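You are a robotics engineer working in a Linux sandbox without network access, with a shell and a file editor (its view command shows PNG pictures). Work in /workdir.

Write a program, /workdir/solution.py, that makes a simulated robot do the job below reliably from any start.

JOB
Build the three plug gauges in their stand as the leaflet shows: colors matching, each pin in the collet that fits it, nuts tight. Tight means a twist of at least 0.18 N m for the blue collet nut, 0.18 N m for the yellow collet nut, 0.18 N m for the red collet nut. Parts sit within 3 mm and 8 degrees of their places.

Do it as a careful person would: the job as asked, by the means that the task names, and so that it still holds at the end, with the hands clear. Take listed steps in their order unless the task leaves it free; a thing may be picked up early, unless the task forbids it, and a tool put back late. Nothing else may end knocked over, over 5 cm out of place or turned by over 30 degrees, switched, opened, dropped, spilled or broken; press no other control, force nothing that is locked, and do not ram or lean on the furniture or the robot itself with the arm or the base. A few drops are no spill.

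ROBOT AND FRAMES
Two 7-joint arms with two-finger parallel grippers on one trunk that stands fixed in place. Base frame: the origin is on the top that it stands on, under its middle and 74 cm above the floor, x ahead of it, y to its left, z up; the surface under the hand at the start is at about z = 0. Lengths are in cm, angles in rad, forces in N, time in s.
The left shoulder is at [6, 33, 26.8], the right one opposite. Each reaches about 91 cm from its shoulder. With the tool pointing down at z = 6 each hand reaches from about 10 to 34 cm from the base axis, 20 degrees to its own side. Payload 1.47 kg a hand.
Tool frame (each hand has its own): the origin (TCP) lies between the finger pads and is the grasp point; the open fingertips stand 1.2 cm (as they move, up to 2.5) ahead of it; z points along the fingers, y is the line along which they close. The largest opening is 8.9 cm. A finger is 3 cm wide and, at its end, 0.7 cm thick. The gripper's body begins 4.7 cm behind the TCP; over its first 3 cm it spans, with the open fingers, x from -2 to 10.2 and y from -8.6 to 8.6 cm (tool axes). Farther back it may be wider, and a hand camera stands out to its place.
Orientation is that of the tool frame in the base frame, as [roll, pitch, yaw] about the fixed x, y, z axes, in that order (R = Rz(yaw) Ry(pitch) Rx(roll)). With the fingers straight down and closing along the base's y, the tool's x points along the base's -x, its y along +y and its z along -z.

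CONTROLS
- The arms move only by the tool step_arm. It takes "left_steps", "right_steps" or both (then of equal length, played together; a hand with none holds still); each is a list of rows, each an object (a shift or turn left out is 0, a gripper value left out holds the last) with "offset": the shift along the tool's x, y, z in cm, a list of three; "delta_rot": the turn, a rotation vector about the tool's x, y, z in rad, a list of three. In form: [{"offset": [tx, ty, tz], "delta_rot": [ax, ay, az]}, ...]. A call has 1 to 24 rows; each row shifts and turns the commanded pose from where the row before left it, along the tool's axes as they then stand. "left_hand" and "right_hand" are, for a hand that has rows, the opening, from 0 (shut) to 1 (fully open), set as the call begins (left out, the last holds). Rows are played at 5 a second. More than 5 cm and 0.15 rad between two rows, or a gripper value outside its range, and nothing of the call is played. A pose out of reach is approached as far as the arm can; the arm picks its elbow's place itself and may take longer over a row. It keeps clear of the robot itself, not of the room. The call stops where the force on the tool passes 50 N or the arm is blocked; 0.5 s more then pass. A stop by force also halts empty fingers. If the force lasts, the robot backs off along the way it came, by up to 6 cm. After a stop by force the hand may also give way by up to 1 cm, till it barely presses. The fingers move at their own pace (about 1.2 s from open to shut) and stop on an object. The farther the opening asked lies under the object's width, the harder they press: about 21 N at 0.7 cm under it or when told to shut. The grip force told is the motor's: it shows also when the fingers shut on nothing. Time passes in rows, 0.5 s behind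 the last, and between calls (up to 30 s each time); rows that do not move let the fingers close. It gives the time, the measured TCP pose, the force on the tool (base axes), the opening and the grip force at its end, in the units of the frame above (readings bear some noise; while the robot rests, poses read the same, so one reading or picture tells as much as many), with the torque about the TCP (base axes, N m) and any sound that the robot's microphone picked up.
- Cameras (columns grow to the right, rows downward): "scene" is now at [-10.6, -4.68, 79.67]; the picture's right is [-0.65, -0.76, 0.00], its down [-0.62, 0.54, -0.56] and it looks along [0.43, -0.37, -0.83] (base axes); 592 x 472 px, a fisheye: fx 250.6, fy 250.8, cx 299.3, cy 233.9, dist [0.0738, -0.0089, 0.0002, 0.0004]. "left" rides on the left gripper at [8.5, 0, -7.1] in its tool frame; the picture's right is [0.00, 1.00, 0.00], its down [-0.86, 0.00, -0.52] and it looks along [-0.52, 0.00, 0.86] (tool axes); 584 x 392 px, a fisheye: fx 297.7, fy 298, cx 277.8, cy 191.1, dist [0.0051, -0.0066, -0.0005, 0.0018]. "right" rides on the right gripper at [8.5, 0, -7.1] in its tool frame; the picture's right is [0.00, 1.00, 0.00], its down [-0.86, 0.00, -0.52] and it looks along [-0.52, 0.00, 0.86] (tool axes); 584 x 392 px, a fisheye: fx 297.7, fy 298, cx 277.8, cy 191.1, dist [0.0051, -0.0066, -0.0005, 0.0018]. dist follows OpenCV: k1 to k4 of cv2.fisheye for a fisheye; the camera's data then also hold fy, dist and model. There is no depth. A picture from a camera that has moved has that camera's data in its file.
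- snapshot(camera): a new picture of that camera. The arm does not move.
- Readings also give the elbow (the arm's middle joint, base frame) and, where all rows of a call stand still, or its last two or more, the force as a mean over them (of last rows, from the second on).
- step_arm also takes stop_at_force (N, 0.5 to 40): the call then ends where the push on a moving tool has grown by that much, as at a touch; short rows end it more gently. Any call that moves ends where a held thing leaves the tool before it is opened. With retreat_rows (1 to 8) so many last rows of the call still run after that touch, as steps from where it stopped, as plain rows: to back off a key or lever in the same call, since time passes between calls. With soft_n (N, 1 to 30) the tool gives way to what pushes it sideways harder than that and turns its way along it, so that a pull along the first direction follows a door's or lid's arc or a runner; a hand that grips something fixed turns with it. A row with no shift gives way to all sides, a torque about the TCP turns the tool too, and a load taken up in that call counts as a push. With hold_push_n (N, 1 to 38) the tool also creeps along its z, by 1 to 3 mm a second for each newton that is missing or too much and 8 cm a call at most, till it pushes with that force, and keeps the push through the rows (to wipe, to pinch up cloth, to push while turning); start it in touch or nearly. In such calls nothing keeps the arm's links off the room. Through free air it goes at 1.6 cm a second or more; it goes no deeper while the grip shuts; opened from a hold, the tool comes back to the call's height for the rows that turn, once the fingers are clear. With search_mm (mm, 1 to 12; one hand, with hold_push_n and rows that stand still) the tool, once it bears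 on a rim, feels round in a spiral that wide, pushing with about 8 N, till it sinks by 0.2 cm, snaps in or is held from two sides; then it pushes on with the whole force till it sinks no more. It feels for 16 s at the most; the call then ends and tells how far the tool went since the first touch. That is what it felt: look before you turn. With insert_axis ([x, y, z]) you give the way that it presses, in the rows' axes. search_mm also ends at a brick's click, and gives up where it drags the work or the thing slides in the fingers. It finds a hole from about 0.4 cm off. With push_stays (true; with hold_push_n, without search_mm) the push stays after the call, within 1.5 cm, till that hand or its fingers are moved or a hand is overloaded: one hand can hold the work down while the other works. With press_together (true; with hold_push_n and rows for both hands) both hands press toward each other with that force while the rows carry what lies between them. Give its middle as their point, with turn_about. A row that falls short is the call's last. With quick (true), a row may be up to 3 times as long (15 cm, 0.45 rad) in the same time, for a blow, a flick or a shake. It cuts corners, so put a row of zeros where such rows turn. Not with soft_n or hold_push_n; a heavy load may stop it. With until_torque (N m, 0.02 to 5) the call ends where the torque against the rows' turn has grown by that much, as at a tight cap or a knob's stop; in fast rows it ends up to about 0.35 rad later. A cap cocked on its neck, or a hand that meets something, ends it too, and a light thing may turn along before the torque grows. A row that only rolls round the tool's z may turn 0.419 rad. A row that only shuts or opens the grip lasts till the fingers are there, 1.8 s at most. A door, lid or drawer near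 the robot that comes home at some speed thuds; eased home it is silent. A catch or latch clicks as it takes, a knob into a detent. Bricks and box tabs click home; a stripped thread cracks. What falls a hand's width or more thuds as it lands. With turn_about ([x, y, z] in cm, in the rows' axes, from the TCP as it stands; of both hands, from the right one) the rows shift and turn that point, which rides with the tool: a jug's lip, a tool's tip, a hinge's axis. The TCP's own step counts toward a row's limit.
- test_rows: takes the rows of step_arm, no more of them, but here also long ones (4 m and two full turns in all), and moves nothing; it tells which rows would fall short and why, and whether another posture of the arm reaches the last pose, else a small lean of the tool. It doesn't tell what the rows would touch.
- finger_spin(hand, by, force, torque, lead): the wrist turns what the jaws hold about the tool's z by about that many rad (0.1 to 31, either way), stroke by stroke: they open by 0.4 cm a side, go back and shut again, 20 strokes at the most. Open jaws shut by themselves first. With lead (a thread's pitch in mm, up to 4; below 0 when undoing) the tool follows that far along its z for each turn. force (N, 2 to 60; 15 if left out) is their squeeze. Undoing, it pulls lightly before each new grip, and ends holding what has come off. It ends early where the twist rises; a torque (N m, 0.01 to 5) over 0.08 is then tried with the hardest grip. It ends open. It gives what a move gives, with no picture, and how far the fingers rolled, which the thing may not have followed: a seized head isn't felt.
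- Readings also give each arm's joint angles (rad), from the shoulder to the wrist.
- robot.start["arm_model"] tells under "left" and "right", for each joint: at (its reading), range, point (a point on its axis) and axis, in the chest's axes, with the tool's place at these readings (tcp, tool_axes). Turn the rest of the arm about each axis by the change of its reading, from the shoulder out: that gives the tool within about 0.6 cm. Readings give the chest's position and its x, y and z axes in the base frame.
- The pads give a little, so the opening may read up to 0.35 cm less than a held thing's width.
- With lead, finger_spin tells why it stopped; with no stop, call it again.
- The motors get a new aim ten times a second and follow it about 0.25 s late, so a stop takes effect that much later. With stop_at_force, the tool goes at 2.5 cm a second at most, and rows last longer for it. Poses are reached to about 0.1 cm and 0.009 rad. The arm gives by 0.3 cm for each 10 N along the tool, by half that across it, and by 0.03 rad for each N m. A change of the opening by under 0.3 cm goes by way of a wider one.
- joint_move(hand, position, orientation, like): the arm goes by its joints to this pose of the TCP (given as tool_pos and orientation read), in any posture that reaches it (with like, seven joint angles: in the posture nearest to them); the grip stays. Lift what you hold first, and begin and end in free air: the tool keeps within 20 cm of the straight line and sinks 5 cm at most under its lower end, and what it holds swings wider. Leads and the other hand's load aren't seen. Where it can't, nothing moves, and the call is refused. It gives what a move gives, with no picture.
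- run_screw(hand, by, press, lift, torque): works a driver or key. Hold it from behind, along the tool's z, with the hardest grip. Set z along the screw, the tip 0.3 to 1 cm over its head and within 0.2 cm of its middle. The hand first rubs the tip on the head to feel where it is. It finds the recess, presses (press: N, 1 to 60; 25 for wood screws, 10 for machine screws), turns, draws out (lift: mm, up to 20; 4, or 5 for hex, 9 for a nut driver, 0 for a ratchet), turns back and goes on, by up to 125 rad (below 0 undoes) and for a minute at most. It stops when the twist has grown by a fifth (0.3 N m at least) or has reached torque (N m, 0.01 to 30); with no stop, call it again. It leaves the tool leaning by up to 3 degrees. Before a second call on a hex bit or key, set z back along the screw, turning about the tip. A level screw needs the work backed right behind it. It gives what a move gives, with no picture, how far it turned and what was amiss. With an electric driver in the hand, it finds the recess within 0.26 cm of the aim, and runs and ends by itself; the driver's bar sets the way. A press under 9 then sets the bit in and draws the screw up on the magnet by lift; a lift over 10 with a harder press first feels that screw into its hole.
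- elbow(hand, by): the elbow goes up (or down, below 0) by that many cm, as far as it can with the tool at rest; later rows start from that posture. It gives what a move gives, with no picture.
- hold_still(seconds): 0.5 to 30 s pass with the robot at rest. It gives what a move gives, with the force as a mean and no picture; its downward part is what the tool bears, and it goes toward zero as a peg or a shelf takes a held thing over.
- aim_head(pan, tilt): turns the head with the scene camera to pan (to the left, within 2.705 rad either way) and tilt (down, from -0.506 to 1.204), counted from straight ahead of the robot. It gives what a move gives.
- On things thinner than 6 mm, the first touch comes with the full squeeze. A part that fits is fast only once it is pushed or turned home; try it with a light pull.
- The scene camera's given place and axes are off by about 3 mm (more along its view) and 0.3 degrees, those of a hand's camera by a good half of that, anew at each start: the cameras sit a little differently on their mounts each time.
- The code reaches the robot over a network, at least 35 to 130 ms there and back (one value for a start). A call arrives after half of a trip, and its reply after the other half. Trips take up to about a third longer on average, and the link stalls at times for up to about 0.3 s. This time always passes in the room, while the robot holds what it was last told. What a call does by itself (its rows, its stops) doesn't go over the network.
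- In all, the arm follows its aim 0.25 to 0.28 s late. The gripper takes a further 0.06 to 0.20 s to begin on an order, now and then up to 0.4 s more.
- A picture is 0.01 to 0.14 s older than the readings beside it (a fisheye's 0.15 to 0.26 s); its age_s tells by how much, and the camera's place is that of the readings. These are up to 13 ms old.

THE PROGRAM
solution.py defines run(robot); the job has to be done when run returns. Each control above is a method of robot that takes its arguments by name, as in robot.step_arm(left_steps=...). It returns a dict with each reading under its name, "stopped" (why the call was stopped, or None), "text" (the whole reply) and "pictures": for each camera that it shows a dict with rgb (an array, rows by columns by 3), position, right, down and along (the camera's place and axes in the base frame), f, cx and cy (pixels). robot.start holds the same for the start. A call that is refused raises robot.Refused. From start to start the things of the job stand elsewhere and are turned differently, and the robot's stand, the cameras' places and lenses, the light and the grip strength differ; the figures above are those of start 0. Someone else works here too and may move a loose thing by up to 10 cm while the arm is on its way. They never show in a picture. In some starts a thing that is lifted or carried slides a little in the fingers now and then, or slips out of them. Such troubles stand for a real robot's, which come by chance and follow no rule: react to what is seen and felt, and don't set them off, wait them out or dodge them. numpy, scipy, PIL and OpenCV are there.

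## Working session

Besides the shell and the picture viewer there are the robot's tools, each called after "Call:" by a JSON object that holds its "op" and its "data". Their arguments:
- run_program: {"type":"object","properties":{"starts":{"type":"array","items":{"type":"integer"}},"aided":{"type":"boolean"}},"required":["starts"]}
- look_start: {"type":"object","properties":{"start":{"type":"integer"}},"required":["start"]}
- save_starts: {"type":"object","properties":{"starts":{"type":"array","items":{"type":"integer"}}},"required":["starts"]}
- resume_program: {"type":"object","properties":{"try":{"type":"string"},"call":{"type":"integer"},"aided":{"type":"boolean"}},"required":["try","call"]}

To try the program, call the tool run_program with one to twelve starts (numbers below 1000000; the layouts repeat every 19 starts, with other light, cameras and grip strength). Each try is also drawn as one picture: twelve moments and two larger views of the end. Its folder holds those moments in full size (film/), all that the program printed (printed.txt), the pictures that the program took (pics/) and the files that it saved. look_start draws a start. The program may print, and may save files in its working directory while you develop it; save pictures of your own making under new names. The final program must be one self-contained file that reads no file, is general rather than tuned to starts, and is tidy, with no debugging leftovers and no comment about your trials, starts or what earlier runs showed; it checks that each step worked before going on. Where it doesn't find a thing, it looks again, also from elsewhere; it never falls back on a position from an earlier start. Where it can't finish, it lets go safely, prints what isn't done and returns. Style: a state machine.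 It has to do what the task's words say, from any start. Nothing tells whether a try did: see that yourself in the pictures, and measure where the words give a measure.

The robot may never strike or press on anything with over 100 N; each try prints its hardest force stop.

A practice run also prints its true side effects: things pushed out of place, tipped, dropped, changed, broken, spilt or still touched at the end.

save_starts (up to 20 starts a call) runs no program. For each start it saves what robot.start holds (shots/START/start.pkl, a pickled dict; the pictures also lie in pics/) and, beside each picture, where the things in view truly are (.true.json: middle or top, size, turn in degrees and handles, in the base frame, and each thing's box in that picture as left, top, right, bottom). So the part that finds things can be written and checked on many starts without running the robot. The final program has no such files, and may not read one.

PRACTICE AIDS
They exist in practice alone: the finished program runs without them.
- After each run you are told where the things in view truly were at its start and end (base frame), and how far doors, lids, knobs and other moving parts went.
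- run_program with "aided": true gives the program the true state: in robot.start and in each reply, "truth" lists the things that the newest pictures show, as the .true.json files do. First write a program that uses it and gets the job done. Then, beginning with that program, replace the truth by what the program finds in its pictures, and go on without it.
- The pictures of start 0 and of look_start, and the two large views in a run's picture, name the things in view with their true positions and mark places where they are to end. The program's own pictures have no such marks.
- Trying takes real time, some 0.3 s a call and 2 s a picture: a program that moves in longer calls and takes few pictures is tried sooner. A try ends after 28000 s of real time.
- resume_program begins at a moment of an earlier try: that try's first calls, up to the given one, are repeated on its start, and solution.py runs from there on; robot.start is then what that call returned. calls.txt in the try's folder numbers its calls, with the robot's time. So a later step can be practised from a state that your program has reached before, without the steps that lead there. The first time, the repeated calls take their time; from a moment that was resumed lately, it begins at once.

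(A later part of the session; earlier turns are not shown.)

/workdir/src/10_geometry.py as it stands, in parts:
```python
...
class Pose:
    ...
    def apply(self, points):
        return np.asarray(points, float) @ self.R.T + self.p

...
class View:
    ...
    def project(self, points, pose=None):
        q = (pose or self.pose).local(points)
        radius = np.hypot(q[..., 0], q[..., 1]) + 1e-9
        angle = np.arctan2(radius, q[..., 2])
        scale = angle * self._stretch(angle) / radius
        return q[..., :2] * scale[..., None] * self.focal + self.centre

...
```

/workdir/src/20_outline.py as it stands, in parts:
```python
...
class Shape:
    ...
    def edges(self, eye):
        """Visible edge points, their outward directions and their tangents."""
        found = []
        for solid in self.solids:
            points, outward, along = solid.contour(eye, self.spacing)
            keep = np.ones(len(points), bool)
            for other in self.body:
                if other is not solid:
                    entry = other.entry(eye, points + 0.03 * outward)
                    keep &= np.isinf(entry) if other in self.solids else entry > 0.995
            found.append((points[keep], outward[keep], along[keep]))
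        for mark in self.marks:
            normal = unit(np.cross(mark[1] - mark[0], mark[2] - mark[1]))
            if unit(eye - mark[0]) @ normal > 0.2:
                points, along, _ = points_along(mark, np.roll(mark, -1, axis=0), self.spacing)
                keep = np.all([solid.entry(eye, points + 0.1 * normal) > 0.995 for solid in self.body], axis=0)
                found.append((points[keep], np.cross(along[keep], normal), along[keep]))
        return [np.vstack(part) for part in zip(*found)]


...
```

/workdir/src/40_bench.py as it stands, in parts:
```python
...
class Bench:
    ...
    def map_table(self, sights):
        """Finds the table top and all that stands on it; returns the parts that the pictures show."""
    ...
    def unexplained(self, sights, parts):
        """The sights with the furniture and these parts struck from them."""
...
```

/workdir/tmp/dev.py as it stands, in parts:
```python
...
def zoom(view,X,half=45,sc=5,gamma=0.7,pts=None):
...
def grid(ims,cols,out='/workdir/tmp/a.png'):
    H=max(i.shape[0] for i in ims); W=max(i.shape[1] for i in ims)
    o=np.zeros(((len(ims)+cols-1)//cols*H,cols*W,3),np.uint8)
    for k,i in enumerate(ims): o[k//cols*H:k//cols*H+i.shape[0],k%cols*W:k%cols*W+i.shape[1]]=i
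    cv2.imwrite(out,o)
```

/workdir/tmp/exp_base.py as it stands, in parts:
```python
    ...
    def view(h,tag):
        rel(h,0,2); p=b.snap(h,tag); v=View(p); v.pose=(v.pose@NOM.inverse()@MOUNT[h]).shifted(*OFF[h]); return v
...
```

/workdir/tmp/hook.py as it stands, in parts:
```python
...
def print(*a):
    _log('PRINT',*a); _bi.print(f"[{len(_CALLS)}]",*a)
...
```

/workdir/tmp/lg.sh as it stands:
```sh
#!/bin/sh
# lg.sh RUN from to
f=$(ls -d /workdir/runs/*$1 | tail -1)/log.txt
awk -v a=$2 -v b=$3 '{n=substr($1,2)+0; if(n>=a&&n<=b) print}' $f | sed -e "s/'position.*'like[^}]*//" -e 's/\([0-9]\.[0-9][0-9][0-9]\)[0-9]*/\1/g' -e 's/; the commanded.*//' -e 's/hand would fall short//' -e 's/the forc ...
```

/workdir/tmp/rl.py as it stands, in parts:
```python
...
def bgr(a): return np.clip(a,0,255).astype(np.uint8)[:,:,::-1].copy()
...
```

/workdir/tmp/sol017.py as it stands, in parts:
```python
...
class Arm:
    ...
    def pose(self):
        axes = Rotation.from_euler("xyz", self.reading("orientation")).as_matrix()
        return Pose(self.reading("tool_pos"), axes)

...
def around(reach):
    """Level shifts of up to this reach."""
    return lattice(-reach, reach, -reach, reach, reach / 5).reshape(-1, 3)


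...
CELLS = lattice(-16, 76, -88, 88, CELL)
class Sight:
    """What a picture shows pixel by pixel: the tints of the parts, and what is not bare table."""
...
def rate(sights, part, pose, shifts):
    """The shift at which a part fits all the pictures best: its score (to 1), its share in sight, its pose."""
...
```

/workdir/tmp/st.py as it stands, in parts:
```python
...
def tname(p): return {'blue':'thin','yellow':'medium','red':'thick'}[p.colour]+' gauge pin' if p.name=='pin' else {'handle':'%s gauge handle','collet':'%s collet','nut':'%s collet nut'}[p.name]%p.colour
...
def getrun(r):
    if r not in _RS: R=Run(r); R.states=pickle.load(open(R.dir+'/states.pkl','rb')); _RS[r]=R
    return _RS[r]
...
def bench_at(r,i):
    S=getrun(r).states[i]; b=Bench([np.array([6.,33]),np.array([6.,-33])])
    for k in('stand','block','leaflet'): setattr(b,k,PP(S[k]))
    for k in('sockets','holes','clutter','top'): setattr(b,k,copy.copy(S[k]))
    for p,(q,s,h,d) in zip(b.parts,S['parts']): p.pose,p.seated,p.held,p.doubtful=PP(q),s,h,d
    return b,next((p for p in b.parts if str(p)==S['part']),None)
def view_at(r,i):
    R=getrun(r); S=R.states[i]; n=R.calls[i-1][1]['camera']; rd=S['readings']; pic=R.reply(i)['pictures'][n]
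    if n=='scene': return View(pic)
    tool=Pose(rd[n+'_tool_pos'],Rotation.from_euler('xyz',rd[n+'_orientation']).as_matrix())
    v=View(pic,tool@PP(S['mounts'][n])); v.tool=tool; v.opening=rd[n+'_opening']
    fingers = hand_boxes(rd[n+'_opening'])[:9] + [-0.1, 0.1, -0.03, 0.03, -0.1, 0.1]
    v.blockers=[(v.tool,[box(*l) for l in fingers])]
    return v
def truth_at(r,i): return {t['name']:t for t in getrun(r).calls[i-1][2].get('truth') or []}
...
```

Call:
{"op": "run_program", "data": {"starts": [59,60,61,62,63,64,67,69], "aided": true}}

```text
start 59: the program ran to its end; ended at 2322 s after 1483 calls; force stops 0; side effects: pg nut yellow on the floor; picture: runs/018_start59/film.png
truly, at the start (base frame, cm): blue gauge handle middle [48.9, 20.4, 4.1], turned 36.0 degrees; blue collet middle [31.4, 18.3, 1.5], turned 4.0 degrees; thin gauge pin middle [32.3, -49.8, 3.7], turned -79.0 degrees; yellow gauge handle middle [14.1, 2.9, 4.1], turned 58.0 degrees; yellow collet middle [40.2, 3.6, 1.5], turned 128.0 degrees; medium gauge pin middle [30.6, -41.0, 3.7], turned -79.0 degrees; red gauge handle middle [25.2, 13.7, 4.1], turned 52.0 degrees; red collet middle [32.4, -11.6, 1.5], turned 115.0 degrees; thick gauge pin middle [31.5, -45.4, 3.7], turned -79.0 degrees; blue collet nut middle [19.5, -9.5, 1.2], turned 82.0 degrees; yellow collet nut middle [19.6, -35.2, 1.2], turned -7.0 degrees; red collet nut middle [38.8, -22.0, 1.2], turned 168.0 degrees; leaflet middle [57.3, -19.9, 13.3], turned -78.0 degrees; mug middle [62.5, 30.0, 4.8], turned 50.0 degrees
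truly, at the end (base frame, cm): blue gauge handle middle [26.5, -7.0, 5.3], turned 29.0 degrees; thin gauge pin middle [26.6, -7.0, 10.4], turned -14.0 degrees; yellow gauge handle middle [26.5, -15.0, 5.3], turned 150.0 degrees; yellow collet middle [26.5, -15.0, 8.9], turned -60.0 degrees; medium gauge pin middle [26.4, -15.1, 10.4], turned 158.0 degrees; red gauge handle middle [26.5, -23.0, 5.3], turned -151.0 degrees; red collet middle [26.5, -23.0, 8.8], turned 117.0 degrees; thick gauge pin middle [26.5, -23.0, 10.4], turned 146.0 degrees; blue collet nut middle [26.5, -7.0, 9.5], turned -171.0 degrees; yellow collet nut middle [-26.5, -122.6, -72.8], turned -47.0 degrees; red collet nut middle [26.5, -23.0, 9.5], turned 53.0 degrees; pin block middle [31.5, -45.5, 1.3], turned -79.0 degrees; leaflet middle [57.3, -19.9, 13.3], turned -78.0 degrees
DROP blue handle [29.28 -3.19  5.2 ]
[84] carry (blue handle): dropped on purpose
DROP blue collet [30.92 15.14  3.34]
[254] carry (blue collet): dropped on purpose
[474] insert (yellow pin): it stays 0.8 cm too high
DROP red pin [ 29.21 -35.01   4.59]
[517] carry (red pin): dropped on purpose
DROP yellow nut [ 26.35 -25.35  16.29]
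[668] carry (yellow nut): dropped on purpose
[871] examine (yellow nut): it is nowhere to be seen
[1119] examine (yellow nut): it is nowhere to be seen
[1376] examine (yellow nut): it is nowhere to be seen
[1483] Not done: the yellow nut is not in its place
[1483] t 2322.3 cpu 132

start 60: the program ran to its end; ended at 2795 s after 1955 calls; force stops 10, the hardest at 50 N; side effects: none; picture: runs/018_start60/film.png
truly, at the start (base frame, cm): blue gauge handle middle [34.4, 17.9, 4.1], turned -10.0 degrees; blue collet middle [28.7, 5.1, 1.5], turned -25.0 degrees; thin gauge pin middle [27.6, -29.0, 3.7], turned -125.0 degrees; yellow gauge handle middle [31.0, -1.4, 4.1], turned -98.0 degrees; yellow collet middle [35.6, 26.8, 1.5], turned -64.0 degrees; medium gauge pin middle [32.8, -21.6, 3.7], turned -125.0 degrees; red gauge handle middle [2.5, 8.2, 4.1], turned -116.0 degrees; red collet middle [27.4, 33.3, 1.5], turned 97.0 degrees; thick gauge pin middle [30.2, -25.3, 3.7], turned -125.0 degrees; blue collet nut middle [34.2, 5.4, 1.2], turned 141.0 degrees; yellow collet nut middle [1.4, -16.0, 1.2], turned -103.0 degrees; red collet nut middle [30.0, -11.3, 1.2], turned -135.0 degrees; leaflet middle [55.3, -11.7, 13.3], turned -88.0 degrees; mug middle [57.5, 40.0, 4.8], turned 50.0 degrees; pin block middle [30.2, -25.3, 1.3], turned -125.0 degrees; calculator middle [56.5, -47.0, 1.0], turned -104.0 degrees
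truly, at the end (base frame, cm): blue gauge handle middle [21.5, 3.0, 5.3], turned -90.0 degrees; blue collet middle [32.5, 11.0, 1.0], turned 158.0 degrees; thin gauge pin middle [27.5, -29.0, 3.7], turned -125.0 degrees; yellow gauge handle middle [21.5, -5.0, 5.3], turned -152.0 degrees; medium gauge pin middle [21.5, -5.0, 10.4], turned 14.0 degrees; red gauge handle middle [21.5, -13.0, 5.3], turned 150.0 degrees; red collet middle [21.5, -13.0, 8.9], turned -86.0 degrees; thick gauge pin middle [21.6, -13.0, 10.4], turned -150.0 degrees; blue collet nut middle [36.5, 7.3, 1.2], turned 174.0 degrees; yellow collet nut middle [21.5, -5.0, 9.5], turned -20.0 degrees; red collet nut middle [11.4, -24.8, 1.6], turned -180.0 degrees; pin block middle [30.1, -25.3, 1.3], turned -125.0 degrees; mug middle [57.5, 40.0, 4.8], turned 50.0 degrees; calculator middle [56.5, -47.0, 1.0], turned -104.0 degrees
): the force on the tool passed its limit at 50 N (the readings are from after the stop); the commanded pose is now the measured one)
[479] examine (blue collet): the left arm did not get there (stopped in row 2 (left hand): the force on the tool passed its limit at 50 N (the readings are from after the stop); the commanded pose is now the measured one)
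[541] examine (blue collet): the left arm did not get there (stopped in row 2 (left hand): the force on the tool passed its limit at 50 N (the readings are from after the stop); the commanded pose is now the measured one)
[603] examine (blue collet): the left arm did not get there (stopped in row 2 (left hand): the force on the tool passed its limit at 50 N (the readings are from after the stop); the commanded pose is now the measured one)
[665] examine (blue collet): the left arm did not get there (stopped in row 2 (left hand): the force on the tool passed its limit at 50 N (the readings are from after the stop); the commanded pose is now the measured one)
[727] examine (blue collet): the left arm did not get there (stopped in row 2 (left hand): the force on the tool passed its limit at 50 N (the readings are from after the stop); the commanded pose is now the measured one)
[789] examine (blue collet): the left arm did not get there (stopped in row 2 (left hand): the force on the tool passed its limit at 50 N (the readings are from after the stop); the commanded pose is now the measured one)
[851] examine (blue collet): the left arm did not get there (stopped in row 2 (left hand): the force on the tool passed its limit at 50 N (the readings are from after the stop); the commanded pose is now the measured one)
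DROP red nut [ 28.99 -11.47  15.32]
[1178] carry (red nut): dropped on purpose
[1264] make_room (red nut): no arm can take it
[1344] grasp (red nut): the right arm did not get there (out of reach)
[1430] make_room (red nut): no arm can take it
[1501] approach (red nut): the right arm did not get there (out of reach)
[1587] make_room (red nut): no arm can take it
[1661] approach (red nut): the right arm did not get there (out of reach)
[1738] approach (red nut): the right arm did not get there (out of reach)
[1812] approach (red nut): the right arm did not get there (out of reach)
[1898] make_room (red nut): no arm can take it
[1955] Not done: the blue collet is not in its place; the blue pin is not in its place; the blue nut is not in its place; the red nut is not in its place
[1955] t 2795.3 cpu 237

start 61: the program ran to its end; ended at 1578 s after 912 calls; force stops 0; side effects: none; picture: runs/018_start61/film.png
truly, at the start (base frame, cm): blue gauge handle middle [35.3, -1.3, 4.1], turned -97.0 degrees; blue collet middle [45.0, 4.8, 1.5], turned -169.0 degrees; thin gauge pin middle [36.8, -30.5, 3.7], turned -59.0 degrees; yellow gauge handle middle [11.8, 3.3, 4.1], turned -163.0 degrees; yellow collet middle [24.7, 24.1, 1.5], turned 96.0 degrees; medium gauge pin middle [32.1, -22.8, 3.7], turned -59.0 degrees; red gauge handle middle [45.5, 10.1, 4.1], turned 35.0 degrees; red collet middle [46.4, 23.9, 1.5], turned -161.0 degrees; thick gauge pin middle [34.5, -26.6, 3.7], turned -59.0 degrees; blue collet nut middle [13.6, -4.2, 1.2], turned 123.0 degrees; yellow collet nut middle [11.0, -14.5, 1.2], turned 147.0 degrees; red collet nut middle [12.6, -24.8, 1.2], turned -50.0 degrees; pin block middle [34.5, -26.6, 1.3], turned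 -59.0 degrees; leaflet middle [60.9, 6.4, 13.3], turned -91.0 degrees; calculator middle [61.5, -37.0, 1.0], turned -104.0 degrees; mug middle [62.5, 50.0, 4.8], turned 50.0 degrees
truly, at the end (base frame, cm): blue gauge handle middle [26.5, 13.0, 5.3], turned -89.0 degrees; blue collet middle [26.5, 13.0, 8.8], turned -17.0 degrees; thin gauge pin middle [26.5, 13.0, 10.4], turned 1.0 degrees; yellow gauge handle middle [26.5, 5.0, 5.3], turned 89.0 degrees; yellow collet middle [26.6, 5.0, 8.8], turned 89.0 degrees; medium gauge pin middle [26.6, 5.0, 10.4], turned -17.0 degrees; red gauge handle middle [26.5, -3.0, 5.3], turned 90.0 degrees; red collet middle [26.6, -3.0, 8.8], turned -60.0 degrees; thick gauge pin middle [26.6, -3.0, 10.4], turned 106.0 degrees; blue collet nut middle [26.5, 13.0, 9.5], turned -96.0 degrees; yellow collet nut middle [26.5, 5.0, 9.5], turned -71.0 degrees; red collet nut middle [26.5, -3.0, 9.5], turned -133.0 degrees; pin block middle [34.4, -26.6, 1.3], turned -59.0 degrees
DROP yellow handle [26.49  5.09  5.47]
[111] carry (yellow handle): dropped on purpose
DROP red collet [28.29 -0.67 11.04]
[302] carry (red collet): dropped on purpose
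DROP red pin [ 29.27 -11.01   6.6 ]
[475] carry (red pin): dropped on purpose
[604] examine (yellow nut): the right arm did not get there (out of reach)
DROP yellow nut [14.9  -9.84  8.24]
[679] carry (yellow nut): dropped on purpose
[912] All three gauges are built and their nuts are tight.
[912] t 1577.8 cpu 108

start 62: the program ran to its end; ended at 1465 s after 868 calls; force stops 0; side effects: none; picture: runs/018_start62/film.png
truly, at the start (base frame, cm): blue gauge handle middle [27.0, 3.4, 4.1], turned -29.0 degrees; blue collet middle [35.0, -24.9, 1.5], turned 82.0 degrees; thin gauge pin middle [30.1, -48.4, 3.7], turned -83.0 degrees; yellow gauge handle middle [21.1, -0.8, 4.1], turned 100.0 degrees; yellow collet middle [28.1, 21.9, 1.5], turned 51.0 degrees; medium gauge pin middle [29.0, -39.4, 3.7], turned -83.0 degrees; red gauge handle middle [19.5, 19.5, 4.1], turned 175.0 degrees; red collet middle [38.0, -19.1, 1.5], turned 84.0 degrees; thick gauge pin middle [29.5, -43.9, 3.7], turned -83.0 degrees; blue collet nut middle [17.7, -16.7, 1.2], turned 112.0 degrees; yellow collet nut middle [32.4, -31.9, 1.2], turned -65.0 degrees; red collet nut middle [34.3, -14.0, 1.2], turned 157.0 degrees; leaflet middle [56.1, -23.2, 13.3], turned -92.0 degrees; pin block middle [29.5, -43.9, 1.3], turned -83.0 degrees; mug middle [62.5, 30.0, 4.8], turned 50.0 degrees
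truly, at the end (base frame, cm): blue gauge handle middle [26.5, -7.0, 5.3], turned -31.0 degrees; blue collet middle [26.5, -7.0, 8.8], turned -43.0 degrees; thin gauge pin middle [26.5, -7.0, 10.4], turned -17.0 degrees; yellow gauge handle middle [26.5, -15.0, 5.3], turned 31.0 degrees; yellow collet middle [26.5, -15.0, 8.8], turned 58.0 degrees; medium gauge pin middle [26.5, -15.0, 10.4], turned -15.0 degrees; red gauge handle middle [26.5, -23.0, 5.3], turned 150.0 degrees; red collet middle [26.5, -23.0, 8.8], turned -29.0 degrees; thick gauge pin middle [26.5, -22.9, 10.4], turned -116.0 degrees; blue collet nut middle [26.5, -7.0, 9.5], turned -23.0 degrees; yellow collet nut middle [26.5, -15.0, 9.5], turned 39.0 degrees; red collet nut middle [26.5, -23.0, 9.5], turned -171.0 degrees; pin block middle [29.6, -44.0, 1.3], turned -82.0 degrees; leaflet middle [56.1, -23.2, 13.3], turned -92.0 degrees
DROP red handle [ 24.18 -10.64  11.2 ]
[160] carry (red handle): dropped on purpose
DROP blue collet [ 31.58 -17.96   8.62]
[256] carry (blue collet): dropped on purpose
DROP red pin [ 27.6  -30.67   6.72]
[540] carry (red pin): dropped on purpose
DROP blue nut [ 18.99 -15.26  10.89]
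[681] carry (blue nut): dropped on purpose
[868] All three gauges are built and their nuts are tight.
[868] t 1465.0 cpu 94

start 63: the program ran to its end; ended at 1752 s after 1163 calls; force stops 9, the hardest at 84 N; side effects: none; picture: runs/018_start63/film.png
truly, at the start (base frame, cm): blue gauge handle middle [34.8, -5.9, 4.1], turned -14.0 degrees; blue collet middle [36.1, -10.5, 1.5], turned -174.0 degrees; thin gauge pin middle [28.8, -41.3, 3.7], turned -86.0 degrees; yellow gauge handle middle [29.4, -7.5, 4.1], turned 134.0 degrees; yellow collet middle [28.8, 25.5, 1.5], turned 137.0 degrees; medium gauge pin middle [28.2, -32.3, 3.7], turned -86.0 degrees; red gauge handle middle [39.7, 5.9, 4.1], turned -133.0 degrees; red collet middle [31.7, 7.2, 1.5], turned 69.0 degrees; thick gauge pin middle [28.5, -36.8, 3.7], turned -86.0 degrees; blue collet nut middle [28.0, -50.7, 1.2], turned -144.0 degrees; yellow collet nut middle [38.4, -23.6, 1.2], turned 108.0 degrees; red collet nut middle [40.3, -31.1, 1.2], turned 25.0 degrees; leaflet middle [54.5, -2.3, 13.3], turned -86.0 degrees; calculator middle [56.5, -47.0, 1.0], turned -104.0 degrees; pin block middle [28.5, -36.8, 1.3], turned -86.0 degrees
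truly, at the end (base frame, cm): blue gauge handle middle [21.5, 3.0, 5.3], turned -30.0 degrees; blue collet middle [27.1, -2.7, 1.0], turned -176.0 degrees; thin gauge pin middle [28.8, -41.3, 3.7], turned -86.0 degrees; yellow gauge handle middle [21.5, -5.0, 5.3], turned 89.0 degrees; yellow collet middle [21.5, -5.0, 8.8], turned 142.0 degrees; medium gauge pin middle [21.5, -5.0, 10.4], turned -30.0 degrees; red gauge handle middle [21.5, -13.0, 5.3], turned 150.0 degrees; thick gauge pin middle [21.5, -13.0, 10.4], turned -31.0 degrees; blue collet nut middle [28.0, -50.7, 1.2], turned -144.0 degrees; yellow collet nut middle [21.5, -5.0, 9.5], turned 84.0 degrees; red collet nut middle [21.5, -13.0, 9.5], turned 139.0 degrees; pin block middle [28.5, -36.8, 1.3], turned -86.0 degrees; mug middle [57.5, 40.0, 4.8], turned 50.0 degrees; calculator middle [56.5, -47.0, 1.0], turned -104.0 degrees
DROP red handle [38.43  4.54  3.45]
[160] carry (red handle): dropped on purpose
DROP blue collet [27.99 -3.23  8.97]
[254] carry (blue collet): dropped on purpose
[280] examine (blue collet): the right arm did not get there (stopped in row 8 (right hand): the force on the tool passed its limit at 50 N (the readings are from after the stop); the commanded pose is now the measured one)
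[342] examine (blue collet): the right arm did not get there (stopped in row 2 (right hand): the force on the tool passed its limit at 50 N (the readings are from after the stop); the commanded pose is now the measured one)
[404] examine (blue collet): the right arm did not get there (stopped in row 2 (right hand): the force on the tool passed its limit at 57 N (the readings are from after the stop); the commanded pose is now the measured one)
[466] examine (blue collet): the right arm did not get there (stopped in row 2 (right hand): the force on the tool passed its limit at 50 N (the readings are from after the stop); the commanded pose is now the measured one)
[528] examine (blue collet): the right arm did not get there (stopped in row 2 (right hand): the force on the tool passed its limit at 50 N (the readings are from after the stop); the commanded pose is now the measured one)
[590] examine (blue collet): the right arm did not get there (stopped in row 2 (right hand): the force on the tool passed its limit at 50 N (the readings are from after the stop); the commanded pose is now the measured one)
[652] examine (blue collet): the right arm did not get there (stopped in row 2 (right hand): the force on the tool passed its limit at 50 N (the readings are from after the stop); the commanded pose is now the measured one)
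[714] examine (blue collet): the right arm did not get there (stopped in row 3 (right hand): the force on the tool passed its limit at 61 N (the readings are from after the stop); the commanded pose is now the measured one)
[776] examine (blue collet): the right arm did not get there (stopped in row 2 (right hand): the force on the tool passed its limit at 84 N (the readings are from after the stop); the commanded pose is now the measured one)
DROP yellow pin [ 24.11 -15.58  11.62]
[935] carry (yellow pin): dropped on purpose
[1163] Not done: the blue collet is not in its place; the blue pin is not in its place; the blue nut is not in its place
[1163] t 1752.4 cpu 130

start 64: the program ran to its end; ended at 2480 s after 1697 calls; force stops 9, the hardest at 50 N; side effects: none; picture: runs/018_start64/film.png
truly, at the start (base frame, cm): blue gauge handle middle [19.6, 26.5, 4.1], turned -155.0 degrees; blue collet middle [20.3, 4.3, 1.5], turned -145.0 degrees; thin gauge pin middle [43.3, -23.3, 3.7], turned -79.0 degrees; yellow gauge handle middle [16.3, -0.3, 4.1], turned -14.0 degrees; yellow collet middle [35.7, 12.6, 1.5], turned 50.0 degrees; medium gauge pin middle [41.5, -14.4, 3.7], turned -79.0 degrees; red gauge handle middle [27.9, 26.3, 4.1], turned -144.0 degrees; red collet middle [43.9, 4.9, 1.5], turned 10.0 degrees; thick gauge pin middle [42.4, -18.8, 3.7], turned -79.0 degrees; blue collet nut middle [31.9, -24.7, 1.2], turned 124.0 degrees; yellow collet nut middle [13.2, -7.1, 1.2], turned 22.0 degrees; red collet nut middle [42.5, -5.6, 1.2], turned 57.0 degrees; pin block middle [42.4, -18.8, 1.3], turned -79.0 degrees; leaflet middle [59.8, 2.1, 13.3], turned -90.0 degrees; mug middle [62.5, 40.0, 4.8], turned 50.0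 degrees
truly, at the end (base frame, cm): blue gauge handle middle [26.5, 3.0, 5.3], turned -150.0 degrees; blue collet middle [18.7, 4.8, 1.0], turned -82.0 degrees; thin gauge pin middle [43.3, -23.3, 3.7], turned -79.0 degrees; yellow gauge handle middle [26.5, -5.0, 5.3], turned -150.0 degrees; yellow collet middle [26.5, -5.0, 8.9], turned 44.0 degrees; medium gauge pin middle [26.6, -5.0, 10.4], turned 165.0 degrees; red gauge handle middle [26.5, -13.0, 5.3], turned 147.0 degrees; red collet middle [26.5, -13.0, 8.8], turned 156.0 degrees; thick gauge pin middle [26.5, -13.0, 10.4], turned -36.0 degrees; blue collet nut middle [31.9, -24.7, 1.2], turned 124.0 degrees; yellow collet nut middle [7.1, -1.6, 1.6], turned -64.0 degrees; red collet nut middle [26.5, -13.0, 9.5], turned 39.0 degrees; pin block middle [42.4, -18.9, 1.3], turned -79.0 degrees; mug middle [62.5, 40.0, 4.8], turned 50.0 degrees
] examine (blue collet): the right arm did not get there (stopped in row 2 (right hand): the force on the tool passed its limit at 50 N (the readings are from after the stop); the commanded pose is now the measured one)
[401] examine (blue collet): the right arm did not get there (stopped in row 2 (right hand): the force on the tool passed its limit at 50 N (the readings are from after the stop); the commanded pose is now the measured one)
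[463] examine (blue collet): the right arm did not get there (stopped in row 2 (right hand): the force on the tool passed its limit at 50 N (the readings are from after the stop); the commanded pose is now the measured one)
[525] examine (blue collet): the right arm did not get there (stopped in row 2 (right hand): the force on the tool passed its limit at 50 N (the readings are from after the stop); the commanded pose is now the measured one)
[587] examine (blue collet): the right arm did not get there (stopped in row 2 (right hand): the force on the tool passed its limit at 50 N (the readings are from after the stop); the commanded pose is now the measured one)
[649] examine (blue collet): the right arm did not get there (stopped in row 2 (right hand): the force on the tool passed its limit at 50 N (the readings are from after the stop); the commanded pose is now the measured one)
[711] examine (blue collet): the right arm did not get there (stopped in row 2 (right hand): the force on the tool passed its limit at 50 N (the readings are from after the stop); the commanded pose is now the measured one)
[773] examine (blue collet): the right arm did not get there (stopped in row 2 (right hand): the force on the tool passed its limit at 50 N (the readings are from after the stop); the commanded pose is now the measured one)
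DROP yellow nut [21.94 -5.54 15.63]
[994] carry (yellow nut): dropped on purpose
[1061] make_room (yellow nut): no arm can take it
[1132] make_room (yellow nut): no arm can take it
[1199] make_room (yellow nut): no arm can take it
[1265] make_room (yellow nut): no arm can take it
[1331] make_room (yellow nut): no arm can take it
[1397] make_room (yellow nut): no arm can take it
[1463] make_room (yellow nut): no arm can take it
[1529] make_room (yellow nut): no arm can take it
[1591] make_room (yellow nut): no arm can take it
[1697] Not done: the blue collet is not in its place; the blue pin is not in its place; the blue nut is not in its place; the yellow nut is not in its place
[1697] t 2480.1 cpu 196

start 67: the program ran to its end; ended at 1773 s after 1022 calls; force stops 0; side effects: none; picture: runs/018_start67/film.png
truly, at the start (base frame, cm): blue gauge handle middle [30.4, 23.9, 4.1], turned -26.0 degrees; blue collet middle [34.9, 6.0, 1.5], turned -93.0 degrees; thin gauge pin middle [29.0, -34.2, 3.7], turned -115.0 degrees; yellow gauge handle middle [14.6, 12.7, 4.1], turned -57.0 degrees; yellow collet middle [14.3, 17.5, 1.5], turned 38.0 degrees; medium gauge pin middle [32.8, -26.0, 3.7], turned -115.0 degrees; red gauge handle middle [28.9, 13.8, 4.1], turned 107.0 degrees; red collet middle [38.4, 26.2, 1.5], turned 125.0 degrees; thick gauge pin middle [30.9, -30.1, 3.7], turned -115.0 degrees; blue collet nut middle [40.2, -23.5, 1.2], turned 53.0 degrees; yellow collet nut middle [36.4, -12.9, 1.2], turned -20.0 degrees; red collet nut middle [25.6, -47.7, 1.2], turned 91.0 degrees; leaflet middle [60.3, 0.8, 13.3], turned -91.0 degrees; pin block middle [30.9, -30.1, 1.3], turned -115.0 degrees; mug middle [62.5, 40.0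, 4.8], turned 50.0 degrees
truly, at the end (base frame, cm): blue gauge handle middle [26.5, 3.0, 5.3], turned -30.0 degrees; blue collet middle [26.5, 3.0, 8.8], turned -89.0 degrees; thin gauge pin middle [26.5, 3.0, 10.4], turned 9.0 degrees; yellow gauge handle middle [26.5, -5.0, 5.3], turned 150.0 degrees; yellow collet middle [24.1, 20.1, 1.5], turned 112.0 degrees; medium gauge pin middle [32.8, -26.0, 3.7], turned -116.0 degrees; red gauge handle middle [26.5, -13.0, 5.3], turned 148.0 degrees; red collet middle [26.5, -13.0, 8.8], turned 120.0 degrees; thick gauge pin middle [26.5, -12.9, 10.4], turned -152.0 degrees; blue collet nut middle [26.5, 3.0, 9.5], turned 25.0 degrees; yellow collet nut middle [36.4, -12.9, 1.2], turned -20.0 degrees; red collet nut middle [26.5, -13.0, 9.5], turned 72.0 degrees; pin block middle [30.8, -30.1, 1.3], turned -115.0 degrees; mug middle [62.5, 40.0, 4.8], turned 50.0 degrees
DROP yellow handle [21.41  2.63  7.29]
[128] carry (yellow handle): dropped on purpose
DROP yellow collet [17.13 12.31  3.11]
[348] carry (yellow collet): dropped on purpose
DROP blue nut [32.28 -8.57  7.21]
[862] carry (blue nut): dropped on purpose
[1022] Not done: the yellow collet is not in its place; the yellow pin is not in its place; the yellow nut is not in its place
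[1022] t 1773.3 cpu 265

start 69: the program ran to its end; ended at 2247 s after 1391 calls; force stops 0; side effects: none; picture: runs/018_start69/film.png
truly, at the start (base frame, cm): blue gauge handle middle [22.2, 31.7, 4.1], turned -166.0 degrees; blue collet middle [15.1, 16.2, 1.5], turned -15.0 degrees; thin gauge pin middle [37.5, -23.5, 3.7], turned -119.0 degrees; yellow gauge handle middle [38.7, 10.3, 4.1], turned -57.0 degrees; yellow collet middle [27.6, 26.8, 1.5], turned 61.0 degrees; medium gauge pin middle [41.8, -15.6, 3.7], turned -119.0 degrees; red gauge handle middle [37.9, -0.1, 4.1], turned 27.0 degrees; red collet middle [31.6, 10.5, 1.5], turned -111.0 degrees; thick gauge pin middle [39.7, -19.5, 3.7], turned -119.0 degrees; blue collet nut middle [36.5, -40.7, 1.2], turned -123.0 degrees; yellow collet nut middle [36.7, -5.9, 1.2], turned -35.0 degrees; red collet nut middle [25.3, -35.2, 1.2], turned -94.0 degrees; pin block middle [39.7, -19.5, 1.3], turned -119.0 degrees; leaflet middle [59.9, 5.7, 13.3], turned -88.0 degrees
truly, at the end (base frame, cm): blue gauge handle middle [22.5, -2.7, 2.4], turned -170.0 degrees; blue collet middle [15.1, 16.2, 1.5], turned -15.0 degrees; thin gauge pin middle [37.6, -23.5, 3.7], turned -118.0 degrees; yellow gauge handle middle [26.5, -5.0, 5.3], turned -30.0 degrees; medium gauge pin middle [26.5, -5.0, 10.4], turned 14.0 degrees; red gauge handle middle [26.5, -13.0, 5.3], turned 88.0 degrees; thick gauge pin middle [26.5, -13.0, 10.4], turned -150.0 degrees; blue collet nut middle [36.5, -40.7, 1.2], turned -123.0 degrees; yellow collet nut middle [26.5, -5.0, 9.5], turned -15.0 degrees; red collet nut middle [26.5, -13.0, 9.5], turned -175.0 degrees; pin block middle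 [39.7, -19.5, 1.3], turned -118.0 degrees; mug middle [62.5, 40.0, 4.8], turned 50.0 degrees
DROP blue handle [26.64  3.12  5.11]
[86] carry (blue handle): dropped on purpose
[122] make_room (blue handle): no arm can take it
[193] make_room (blue handle): no arm can take it
[264] make_room (blue handle): no arm can take it
[336] make_room (blue handle): no arm can take it
[408] make_room (blue handle): no arm can take it
[479] make_room (blue handle): no arm can take it
[550] make_room (blue handle): no arm can take it
[622] make_room (blue handle): no arm can take it
[690] make_room (blue handle): no arm can take it
DROP red collet [27.92 -9.72 11.91]
[889] carry (red collet): dropped on purpose
[1034] insert (red collet): it does not sit in the fingers as it should
DROP red nut [ 26.33 -17.23  16.46]
[1229] carry (red nut): dropped on purpose
[1391] Not done: the blue handle is not in its place; the blue collet is not in its place; the blue pin is not in its place; the blue nut is not in its place
[1391] t 2247.4 cpu 202
```

```bash
cd /workdir; F='find_parts\|aim_head\|hold_still\|joint_move\|_hand.: 1.0\|find_block'; tmp/lg.sh 018_start63 254 345 | grep -v "$F" | cut -c1-190 | head -30; python3 - <<'E'
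exec(open('/workdir/tmp/st.py').read())
R=getrun('018_start63')
for i in range(276,282):
    c,k,r=R.calls[i-1]
    print(i,c,len(k.get('right_steps',[])),r.get('right_tool_pos'),r.get('right_orientation'),r.get('right_ft_force'),r.get('right_elbow'))
i=max(j for j in R.states if j<280); b,p=bench_at('018_start63',i); print(i,p,p.pose and p.pose.p)
E
```

```text
[254] PRINT carry (blue collet): dropped on purpose
[254] RECOVER blue collet left t=323.1
[255] SURVEY blue collet left t=323.9
[261]    MOVED blue collet [36.0, -10.5, 4.6] [27.1, -2.7, 1.0] -176.0 83
[277] EXAMINE blue collet left t=351.4
[279]    step_arm {'right_hand': 0.674} [51.43, -36.85, 21.47] F [0.9, 0.1, -0.2] o 5.98 0.0  
[280]    step_arm {'right_hand': 0.674} [62.71, -33.14, 17.84] F [-2.5, -0.4, -0.5] o 5.98 0.1 stopped in row 8 (right hand): the force on the tool passed its limit at 50
[280] PRINT examine (blue collet): the right arm did not get there (stopped in row 8 (right hand): the force on the tool passed its limit at 50 N (the readings are from a
[280] RECOVER blue collet right t=361.5
[281]    step_arm {} [62.66, -33.28, 22.06] F [-0.4, -0.1, -0.6] o 5.98 0.1  {'stops so far': '1, the hardest at 50 N'}
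[281] SURVEY blue collet right t=362.6
[283]    step_arm {} [34.15, -42.38, 33.66] F [-0.5, 0.3, 0.9] o 5.98 0.0  {'stops so far': '1, the hardest at 50 N'}
[284]    step_arm {} [31.0, -43.41, 36.11] F [-0.3, -0.2, 0.0] o 5.98 0.1  {'stops so far': '1, the hardest at 50 N'}
[288]    step_arm {} [31.0, -43.41, 36.1] F [0.5, 0.2, 0.2] o 5.98 0.1  {'stops so far': '1, the hardest at 50 N'}
[290]    step_arm {} [31.0, -43.42, 36.1] F [0.3, 0.1, 0.9] o 5.98 0.0  {'stops so far': '1, the hardest at 50 N'}
[294]    step_arm {} [31.01, -43.41, 36.1] F [-0.1, -1.0, 0.3] o 5.98 0.1  {'stops so far': '1, the hardest at 50 N'}
[297]    step_arm {} [31.01, -43.4, 36.1] F [0.3, -0.2, -0.1] o 5.98 0.0  {'stops so far': '1, the hardest at 50 N'}
[300]    step_arm {} [27.44, -10.88, 35.91] F [-0.2, 0.0, -0.3] o 8.86 0.0  {'stops so far': '1, the hardest at 50 N'}
[303]    step_arm {} [31.05, -43.48, 36.13] F [0.4, -0.2, -0.4] o 8.86 0.1  {'stops so far': '1, the hardest at 50 N'}
[306]    step_arm {} [31.05, -43.43, 36.13] F [-0.2, 0.1, 0.6] o 8.86 0.1  {'stops so far': '1, the hardest at 50 N'}
[309]    step_arm {} [31.07, -43.4, 36.13] F [0.5, -0.2, 0.3] o 8.86 0.0  {'stops so far': '1, the hardest at 50 N'}
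[312]    step_arm {} [43.71, -14.83, 36.01] F [0.1, -0.4, 0.2] o 8.86 0.2  {'stops so far': '1, the hardest at 50 N'}
[315]    step_arm {} [31.1, -43.58, 35.98] F [-0.7, 0.6, -0.4] o 8.86 0.0  {'stops so far': '1, the hardest at 50 N'}
[318]    step_arm {} [31.15, -43.53, 35.97] F [0.2, 0.8, -0.1] o 8.86 0.1  {'stops so far': '1, the hardest at 50 N'}
[321]    step_arm {} [31.14, -43.51, 35.96] F [-0.2, -1.2, 0.3] o 8.86 0.0  {'stops so far': '1, the hardest at 50 N'}
[324]    step_arm {} [14.07, -8.4, 36.12] F [0.3, -0.2, -0.4] o 8.86 0.1  {'stops so far': '1, the hardest at 50 N'}
[327]    step_arm {} [30.86, -43.43, 35.81] F [0.7, 0.6, -0.6] o 8.86 0.0  {'stops so far': '1, the hardest at 50 N'}
[330]    step_arm {} [30.86, -43.43, 35.82] F [-0.1, 0.3, -0.7] o 8.86 0.1  {'stops so far': '1, the hardest at 50 N'}
[333]    step_arm {} [30.86, -43.44, 35.82] F [-0.2, 0.0, 1.3] o 8.86 0.0  {'stops so far': '1, the hardest at 50 N'}
[336]    step_arm {} [15.79, -58.18, 36.19] F [0.0, -0.1, -1.5] o 8.86 0.1  {'stops so far': '1, the hardest at 50 N'}
276 test_rows 6 None None None None
277 step_arm 14 [30.67, -43.69, 35.58] [-3.138, -0.45, 1.644] [-0.6, -0.3, -0.4] [-3.51, -30.74, 54.86]
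278 test_rows 7 None None None None
279 step_arm 24 [51.43, -36.85, 21.47] [-3.138, -0.099, -1.227] [0.9, 0.1, -0.2] [10.49, -25.14, 55.14]
280 step_arm 8 [62.71, -33.14, 17.84] [-3.135, -0.009, -1.972] [-2.5, -0.4, -0.5] [22.32, -20.35, 48.24]
281 step_arm 3 [62.66, -33.28, 22.06] [-3.136, -0.012, -1.974] [-0.4, -0.1, -0.6] [21.77, -21.0, 48.94]Traceback (most recent call last):
  File "<stdin>", line 6, in <module>
AttributeError: 'NoneType' object has no attribute 'pose'
```

```bash
cd /workdir; cat > tmp/t34.py <<'E'
exec(open('/workdir/tmp/st.py').read())
ims=[]
for r,name in (('018_start63','blue collet'),('018_start60','blue collet'),('018_start64','blue collet')):
    R=getrun(r); bad=[i+1 for i,c in enumerate(R.calls) if not isinstance(c[2],str) and '50 N' in (c[2].get('stopped') or '')][0]
    I=[i for i in R.states if i<bad][-5:]
    b,_=bench_at(r,I[-1]); p=[q for q in b.parts if str(q)==name][0]
    S=[Sight(view_at(r,i)) for i in I]; b.map_table(S)
    t=[truth_at(r,i).get(tname(p)) for i in I]; t=[x for x in t if x][0]
    print(r,bad,I,'found',p.pose.apply(p.middle),p.pose.R[:,2],'true',t['centre'],'leaflet',b.leaflet.p,np.degrees(b.leaflet.yaw),len(b.clutter))
    print('   at',R.calls[bad-1][2]['right_tool_pos'],R.calls[bad-1][2]['left_tool_pos'],R.calls[bad-1][2]['right_elbow'])
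    U=b.unexplained(S,[])
    print('   scores',[np.round(rate([u],p,p.pose,around(.3))[:2],2) for u in U])
    for s in S[2:]: ims.append(zoom(s.view,p.pose.apply(p.middle),60,2,pts=[s.view.project(p.pose.apply(p.middle))]))
    for s in S[3:]: ims.append(zoom(s.view,t['centre'],60,2,pts=[s.view.project(np.array(t['centre']))]))
grid(ims,5)
E
python3 tmp/t34.py
```

```text
018_start63 280 [261, 263, 265, 269, 275] found [ 66.92  -28.4     1.435] [0. 0. 1.] true [27.1, -2.7, 1.0] leaflet [55.2 -2.4  0. ] 4.0 894
   at [62.71, -33.14, 17.84] [30.88, 43.61, 36.09] [22.32, -20.35, 48.24]
   scores [array([0.  , 0.08]), array([0., 0.]), array([0.79, 0.92]), array([0., 0.]), array([0., 0.])]Traceback (most recent call last):
  File "/workdir/tmp/t34.py", line 7, in <module>
    S=[Sight(view_at(r,i)) for i in I]; b.map_table(S)
                                        ~~~~~~~~~~~^^^
  File "/workdir/src/40_bench.py", line 96, in map_table
    shown = [self.gauge(colour)[2] for colour in self.holes] if self.find_block(sights) else []
                                                                ~~~~~~~~~~~~~~~^^^^^^^^
  File "/workdir/src/40_bench.py", line 142, in find_block
    support, pose = max((self.fit_block(views, guess, {}) for guess in guesses), key=lambda fit: fit[0])
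                    ~~~^^^^^^^^^^^^^^^^^^^^^^^^^^^^^^^^^^^^^^^^^^^^^^^^^^^^^^^^^^^^^^^^^^^^^^^^^^^^^^^^^
  File "/workdir/src/40_bench.py", line 142, in <genexpr>
    support, pose = max((self.fit_block(views, guess, {}) for guess in guesses), key=lambda fit: fit[0])
                         ~~~~~~~~~~~~~~^^^^^^^^^^^^^^^^^^
  File "/workdir/src/40_bench.py", line 160, in fit_block
    fits = [fit_on_table([view], block_shape(holes), pose, reaches=reaches) for view in views
            ~~~~~~~~~~~~^^^^^^^^^^^^^^^^^^^^^^^^^^^^^^^^^^^^^^^^^^^^^^^^^^^
  File "/workdir/src/35_sight.py", line 134, in fit_on_table
    fit = Fit(lambda x: [(view, view.pose, shape, moved(x)) for view in views], [0.5, 0.5, 0.05], reaches)
  File "/workdir/src/20_outline.py", line 84, in __init__
    edges = [Edges(*item, reach) for item in arrange(x[:-1])]
             ~~~~~^^^^^^^^^^^^^^
  File "/workdir/src/20_outline.py", line 39, in __init__
    points, outward, along = shape.edges(pose.local(camera.p))
    ^^^^^^^^^^^^^^^^^^^^^^
ValueError: not enough values to unpack (expected 3, got 0)
```

View /workdir/tmp/a.png

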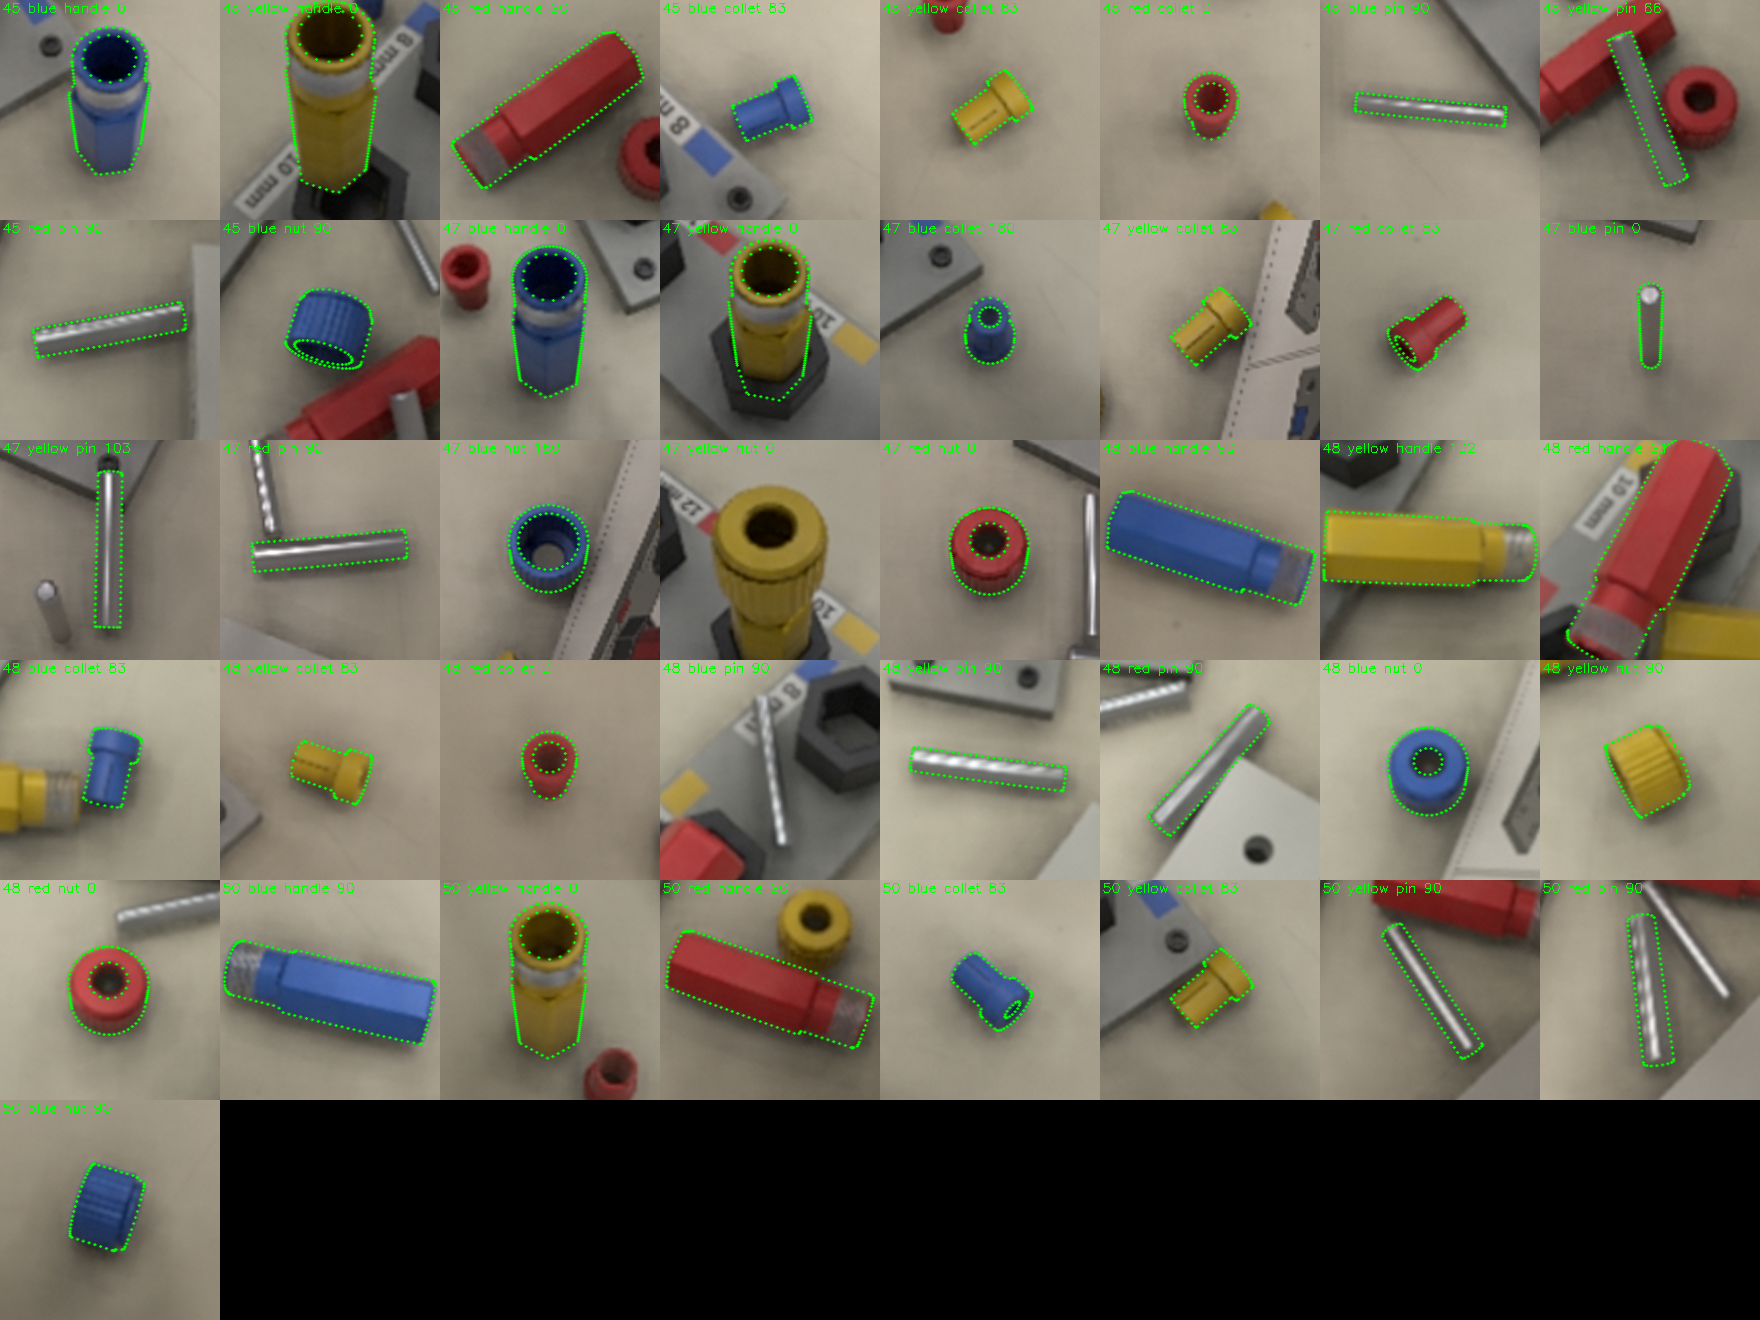

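```bash
cd /workdir; python3 - <<'E'
s=open('src/20_outline.py').read()
s=s.replace("        found = []\n        for solid in self.solids:","        found = [np.zeros((3, 0, 3))]\n        for solid in self.solids:")
open('src/20_outline.py','w').write(s)
E
python3 tmp/t34.py; python3 - <<'E'
exec(open('/workdir/tmp/st.py').read())
a=cv2.imread('/workdir/tmp/a.png'); r='018_start63'; b,_=bench_at(r,275); ims=[]
for i in (261,265):
    v=view_at(r,i); im=bgr(v.rgb); edge=b.top&~ndimage.binary_erosion(b.top)
    for q in v.project(CELLS[edge][::3]): cv2.circle(im,tuple(map(int,q)),1,(0,255,0),-1)
    ims.append(im)
print(CELLS[b.top].min(0),CELLS[b.top].max(0))
o=np.zeros((a.shape[0]+472,1200,3),np.uint8); o[:a.shape[0],:a.shape[1]]=a; o[a.shape[0]:,:592]=ims[0]; o[a.shape[0]:a.shape[0]+392,600:1184]=ims[1]; cv2.imwrite('/workdir/tmp/a.png',o)
E
```

```text
018_start63 280 [261, 263, 265, 269, 275] found [ 66.92  -28.4     1.435] [0. 0. 1.] true [27.1, -2.7, 1.0] leaflet [55.2 -2.4  0. ] 4.0 894
   at [62.71, -33.14, 17.84] [30.88, 43.61, 36.09] [22.32, -20.35, 48.24]
   scores [array([0.  , 0.08]), array([0., 0.]), array([0.79, 0.92]), array([0., 0.]), array([0., 0.])]
018_start60 187 [161, 167, 170, 179, 183] found [28.72  -0.4    1.435] [0. 0. 1.] true [28.8, -0.6, 1.5] leaflet [-5.2 43.6  0. ] 36.0 3366
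   at [31.16, -43.33, 35.99] [20.2, 3.72, 8.41] [-2.98, -30.15, 54.89]
   scores [array([1.  , 0.88]), array([0.02, 0.02]), array([0., 0.]), array([0., 0.]), array([0., 0.])]
018_start64 277 [258, 260, 262, 266, 272] found [ 72.68  -28.12    1.435] [0. 0. 1.] true [18.7, 4.8, 1.0] leaflet [60.4  2.   0. ] -0.0 1197
   at [67.66, -32.87, 17.24] [30.86, 43.6, 36.32] [26.21, -37.77, 48.39]
   scores [array([0.64, 0.64]), array([0., 0.]), array([0.8 , 0.97]), array([0., 0.]), array([0., 0.])]
[-11.2 -70.    0. ] [68.8 59.6  0. ]
```

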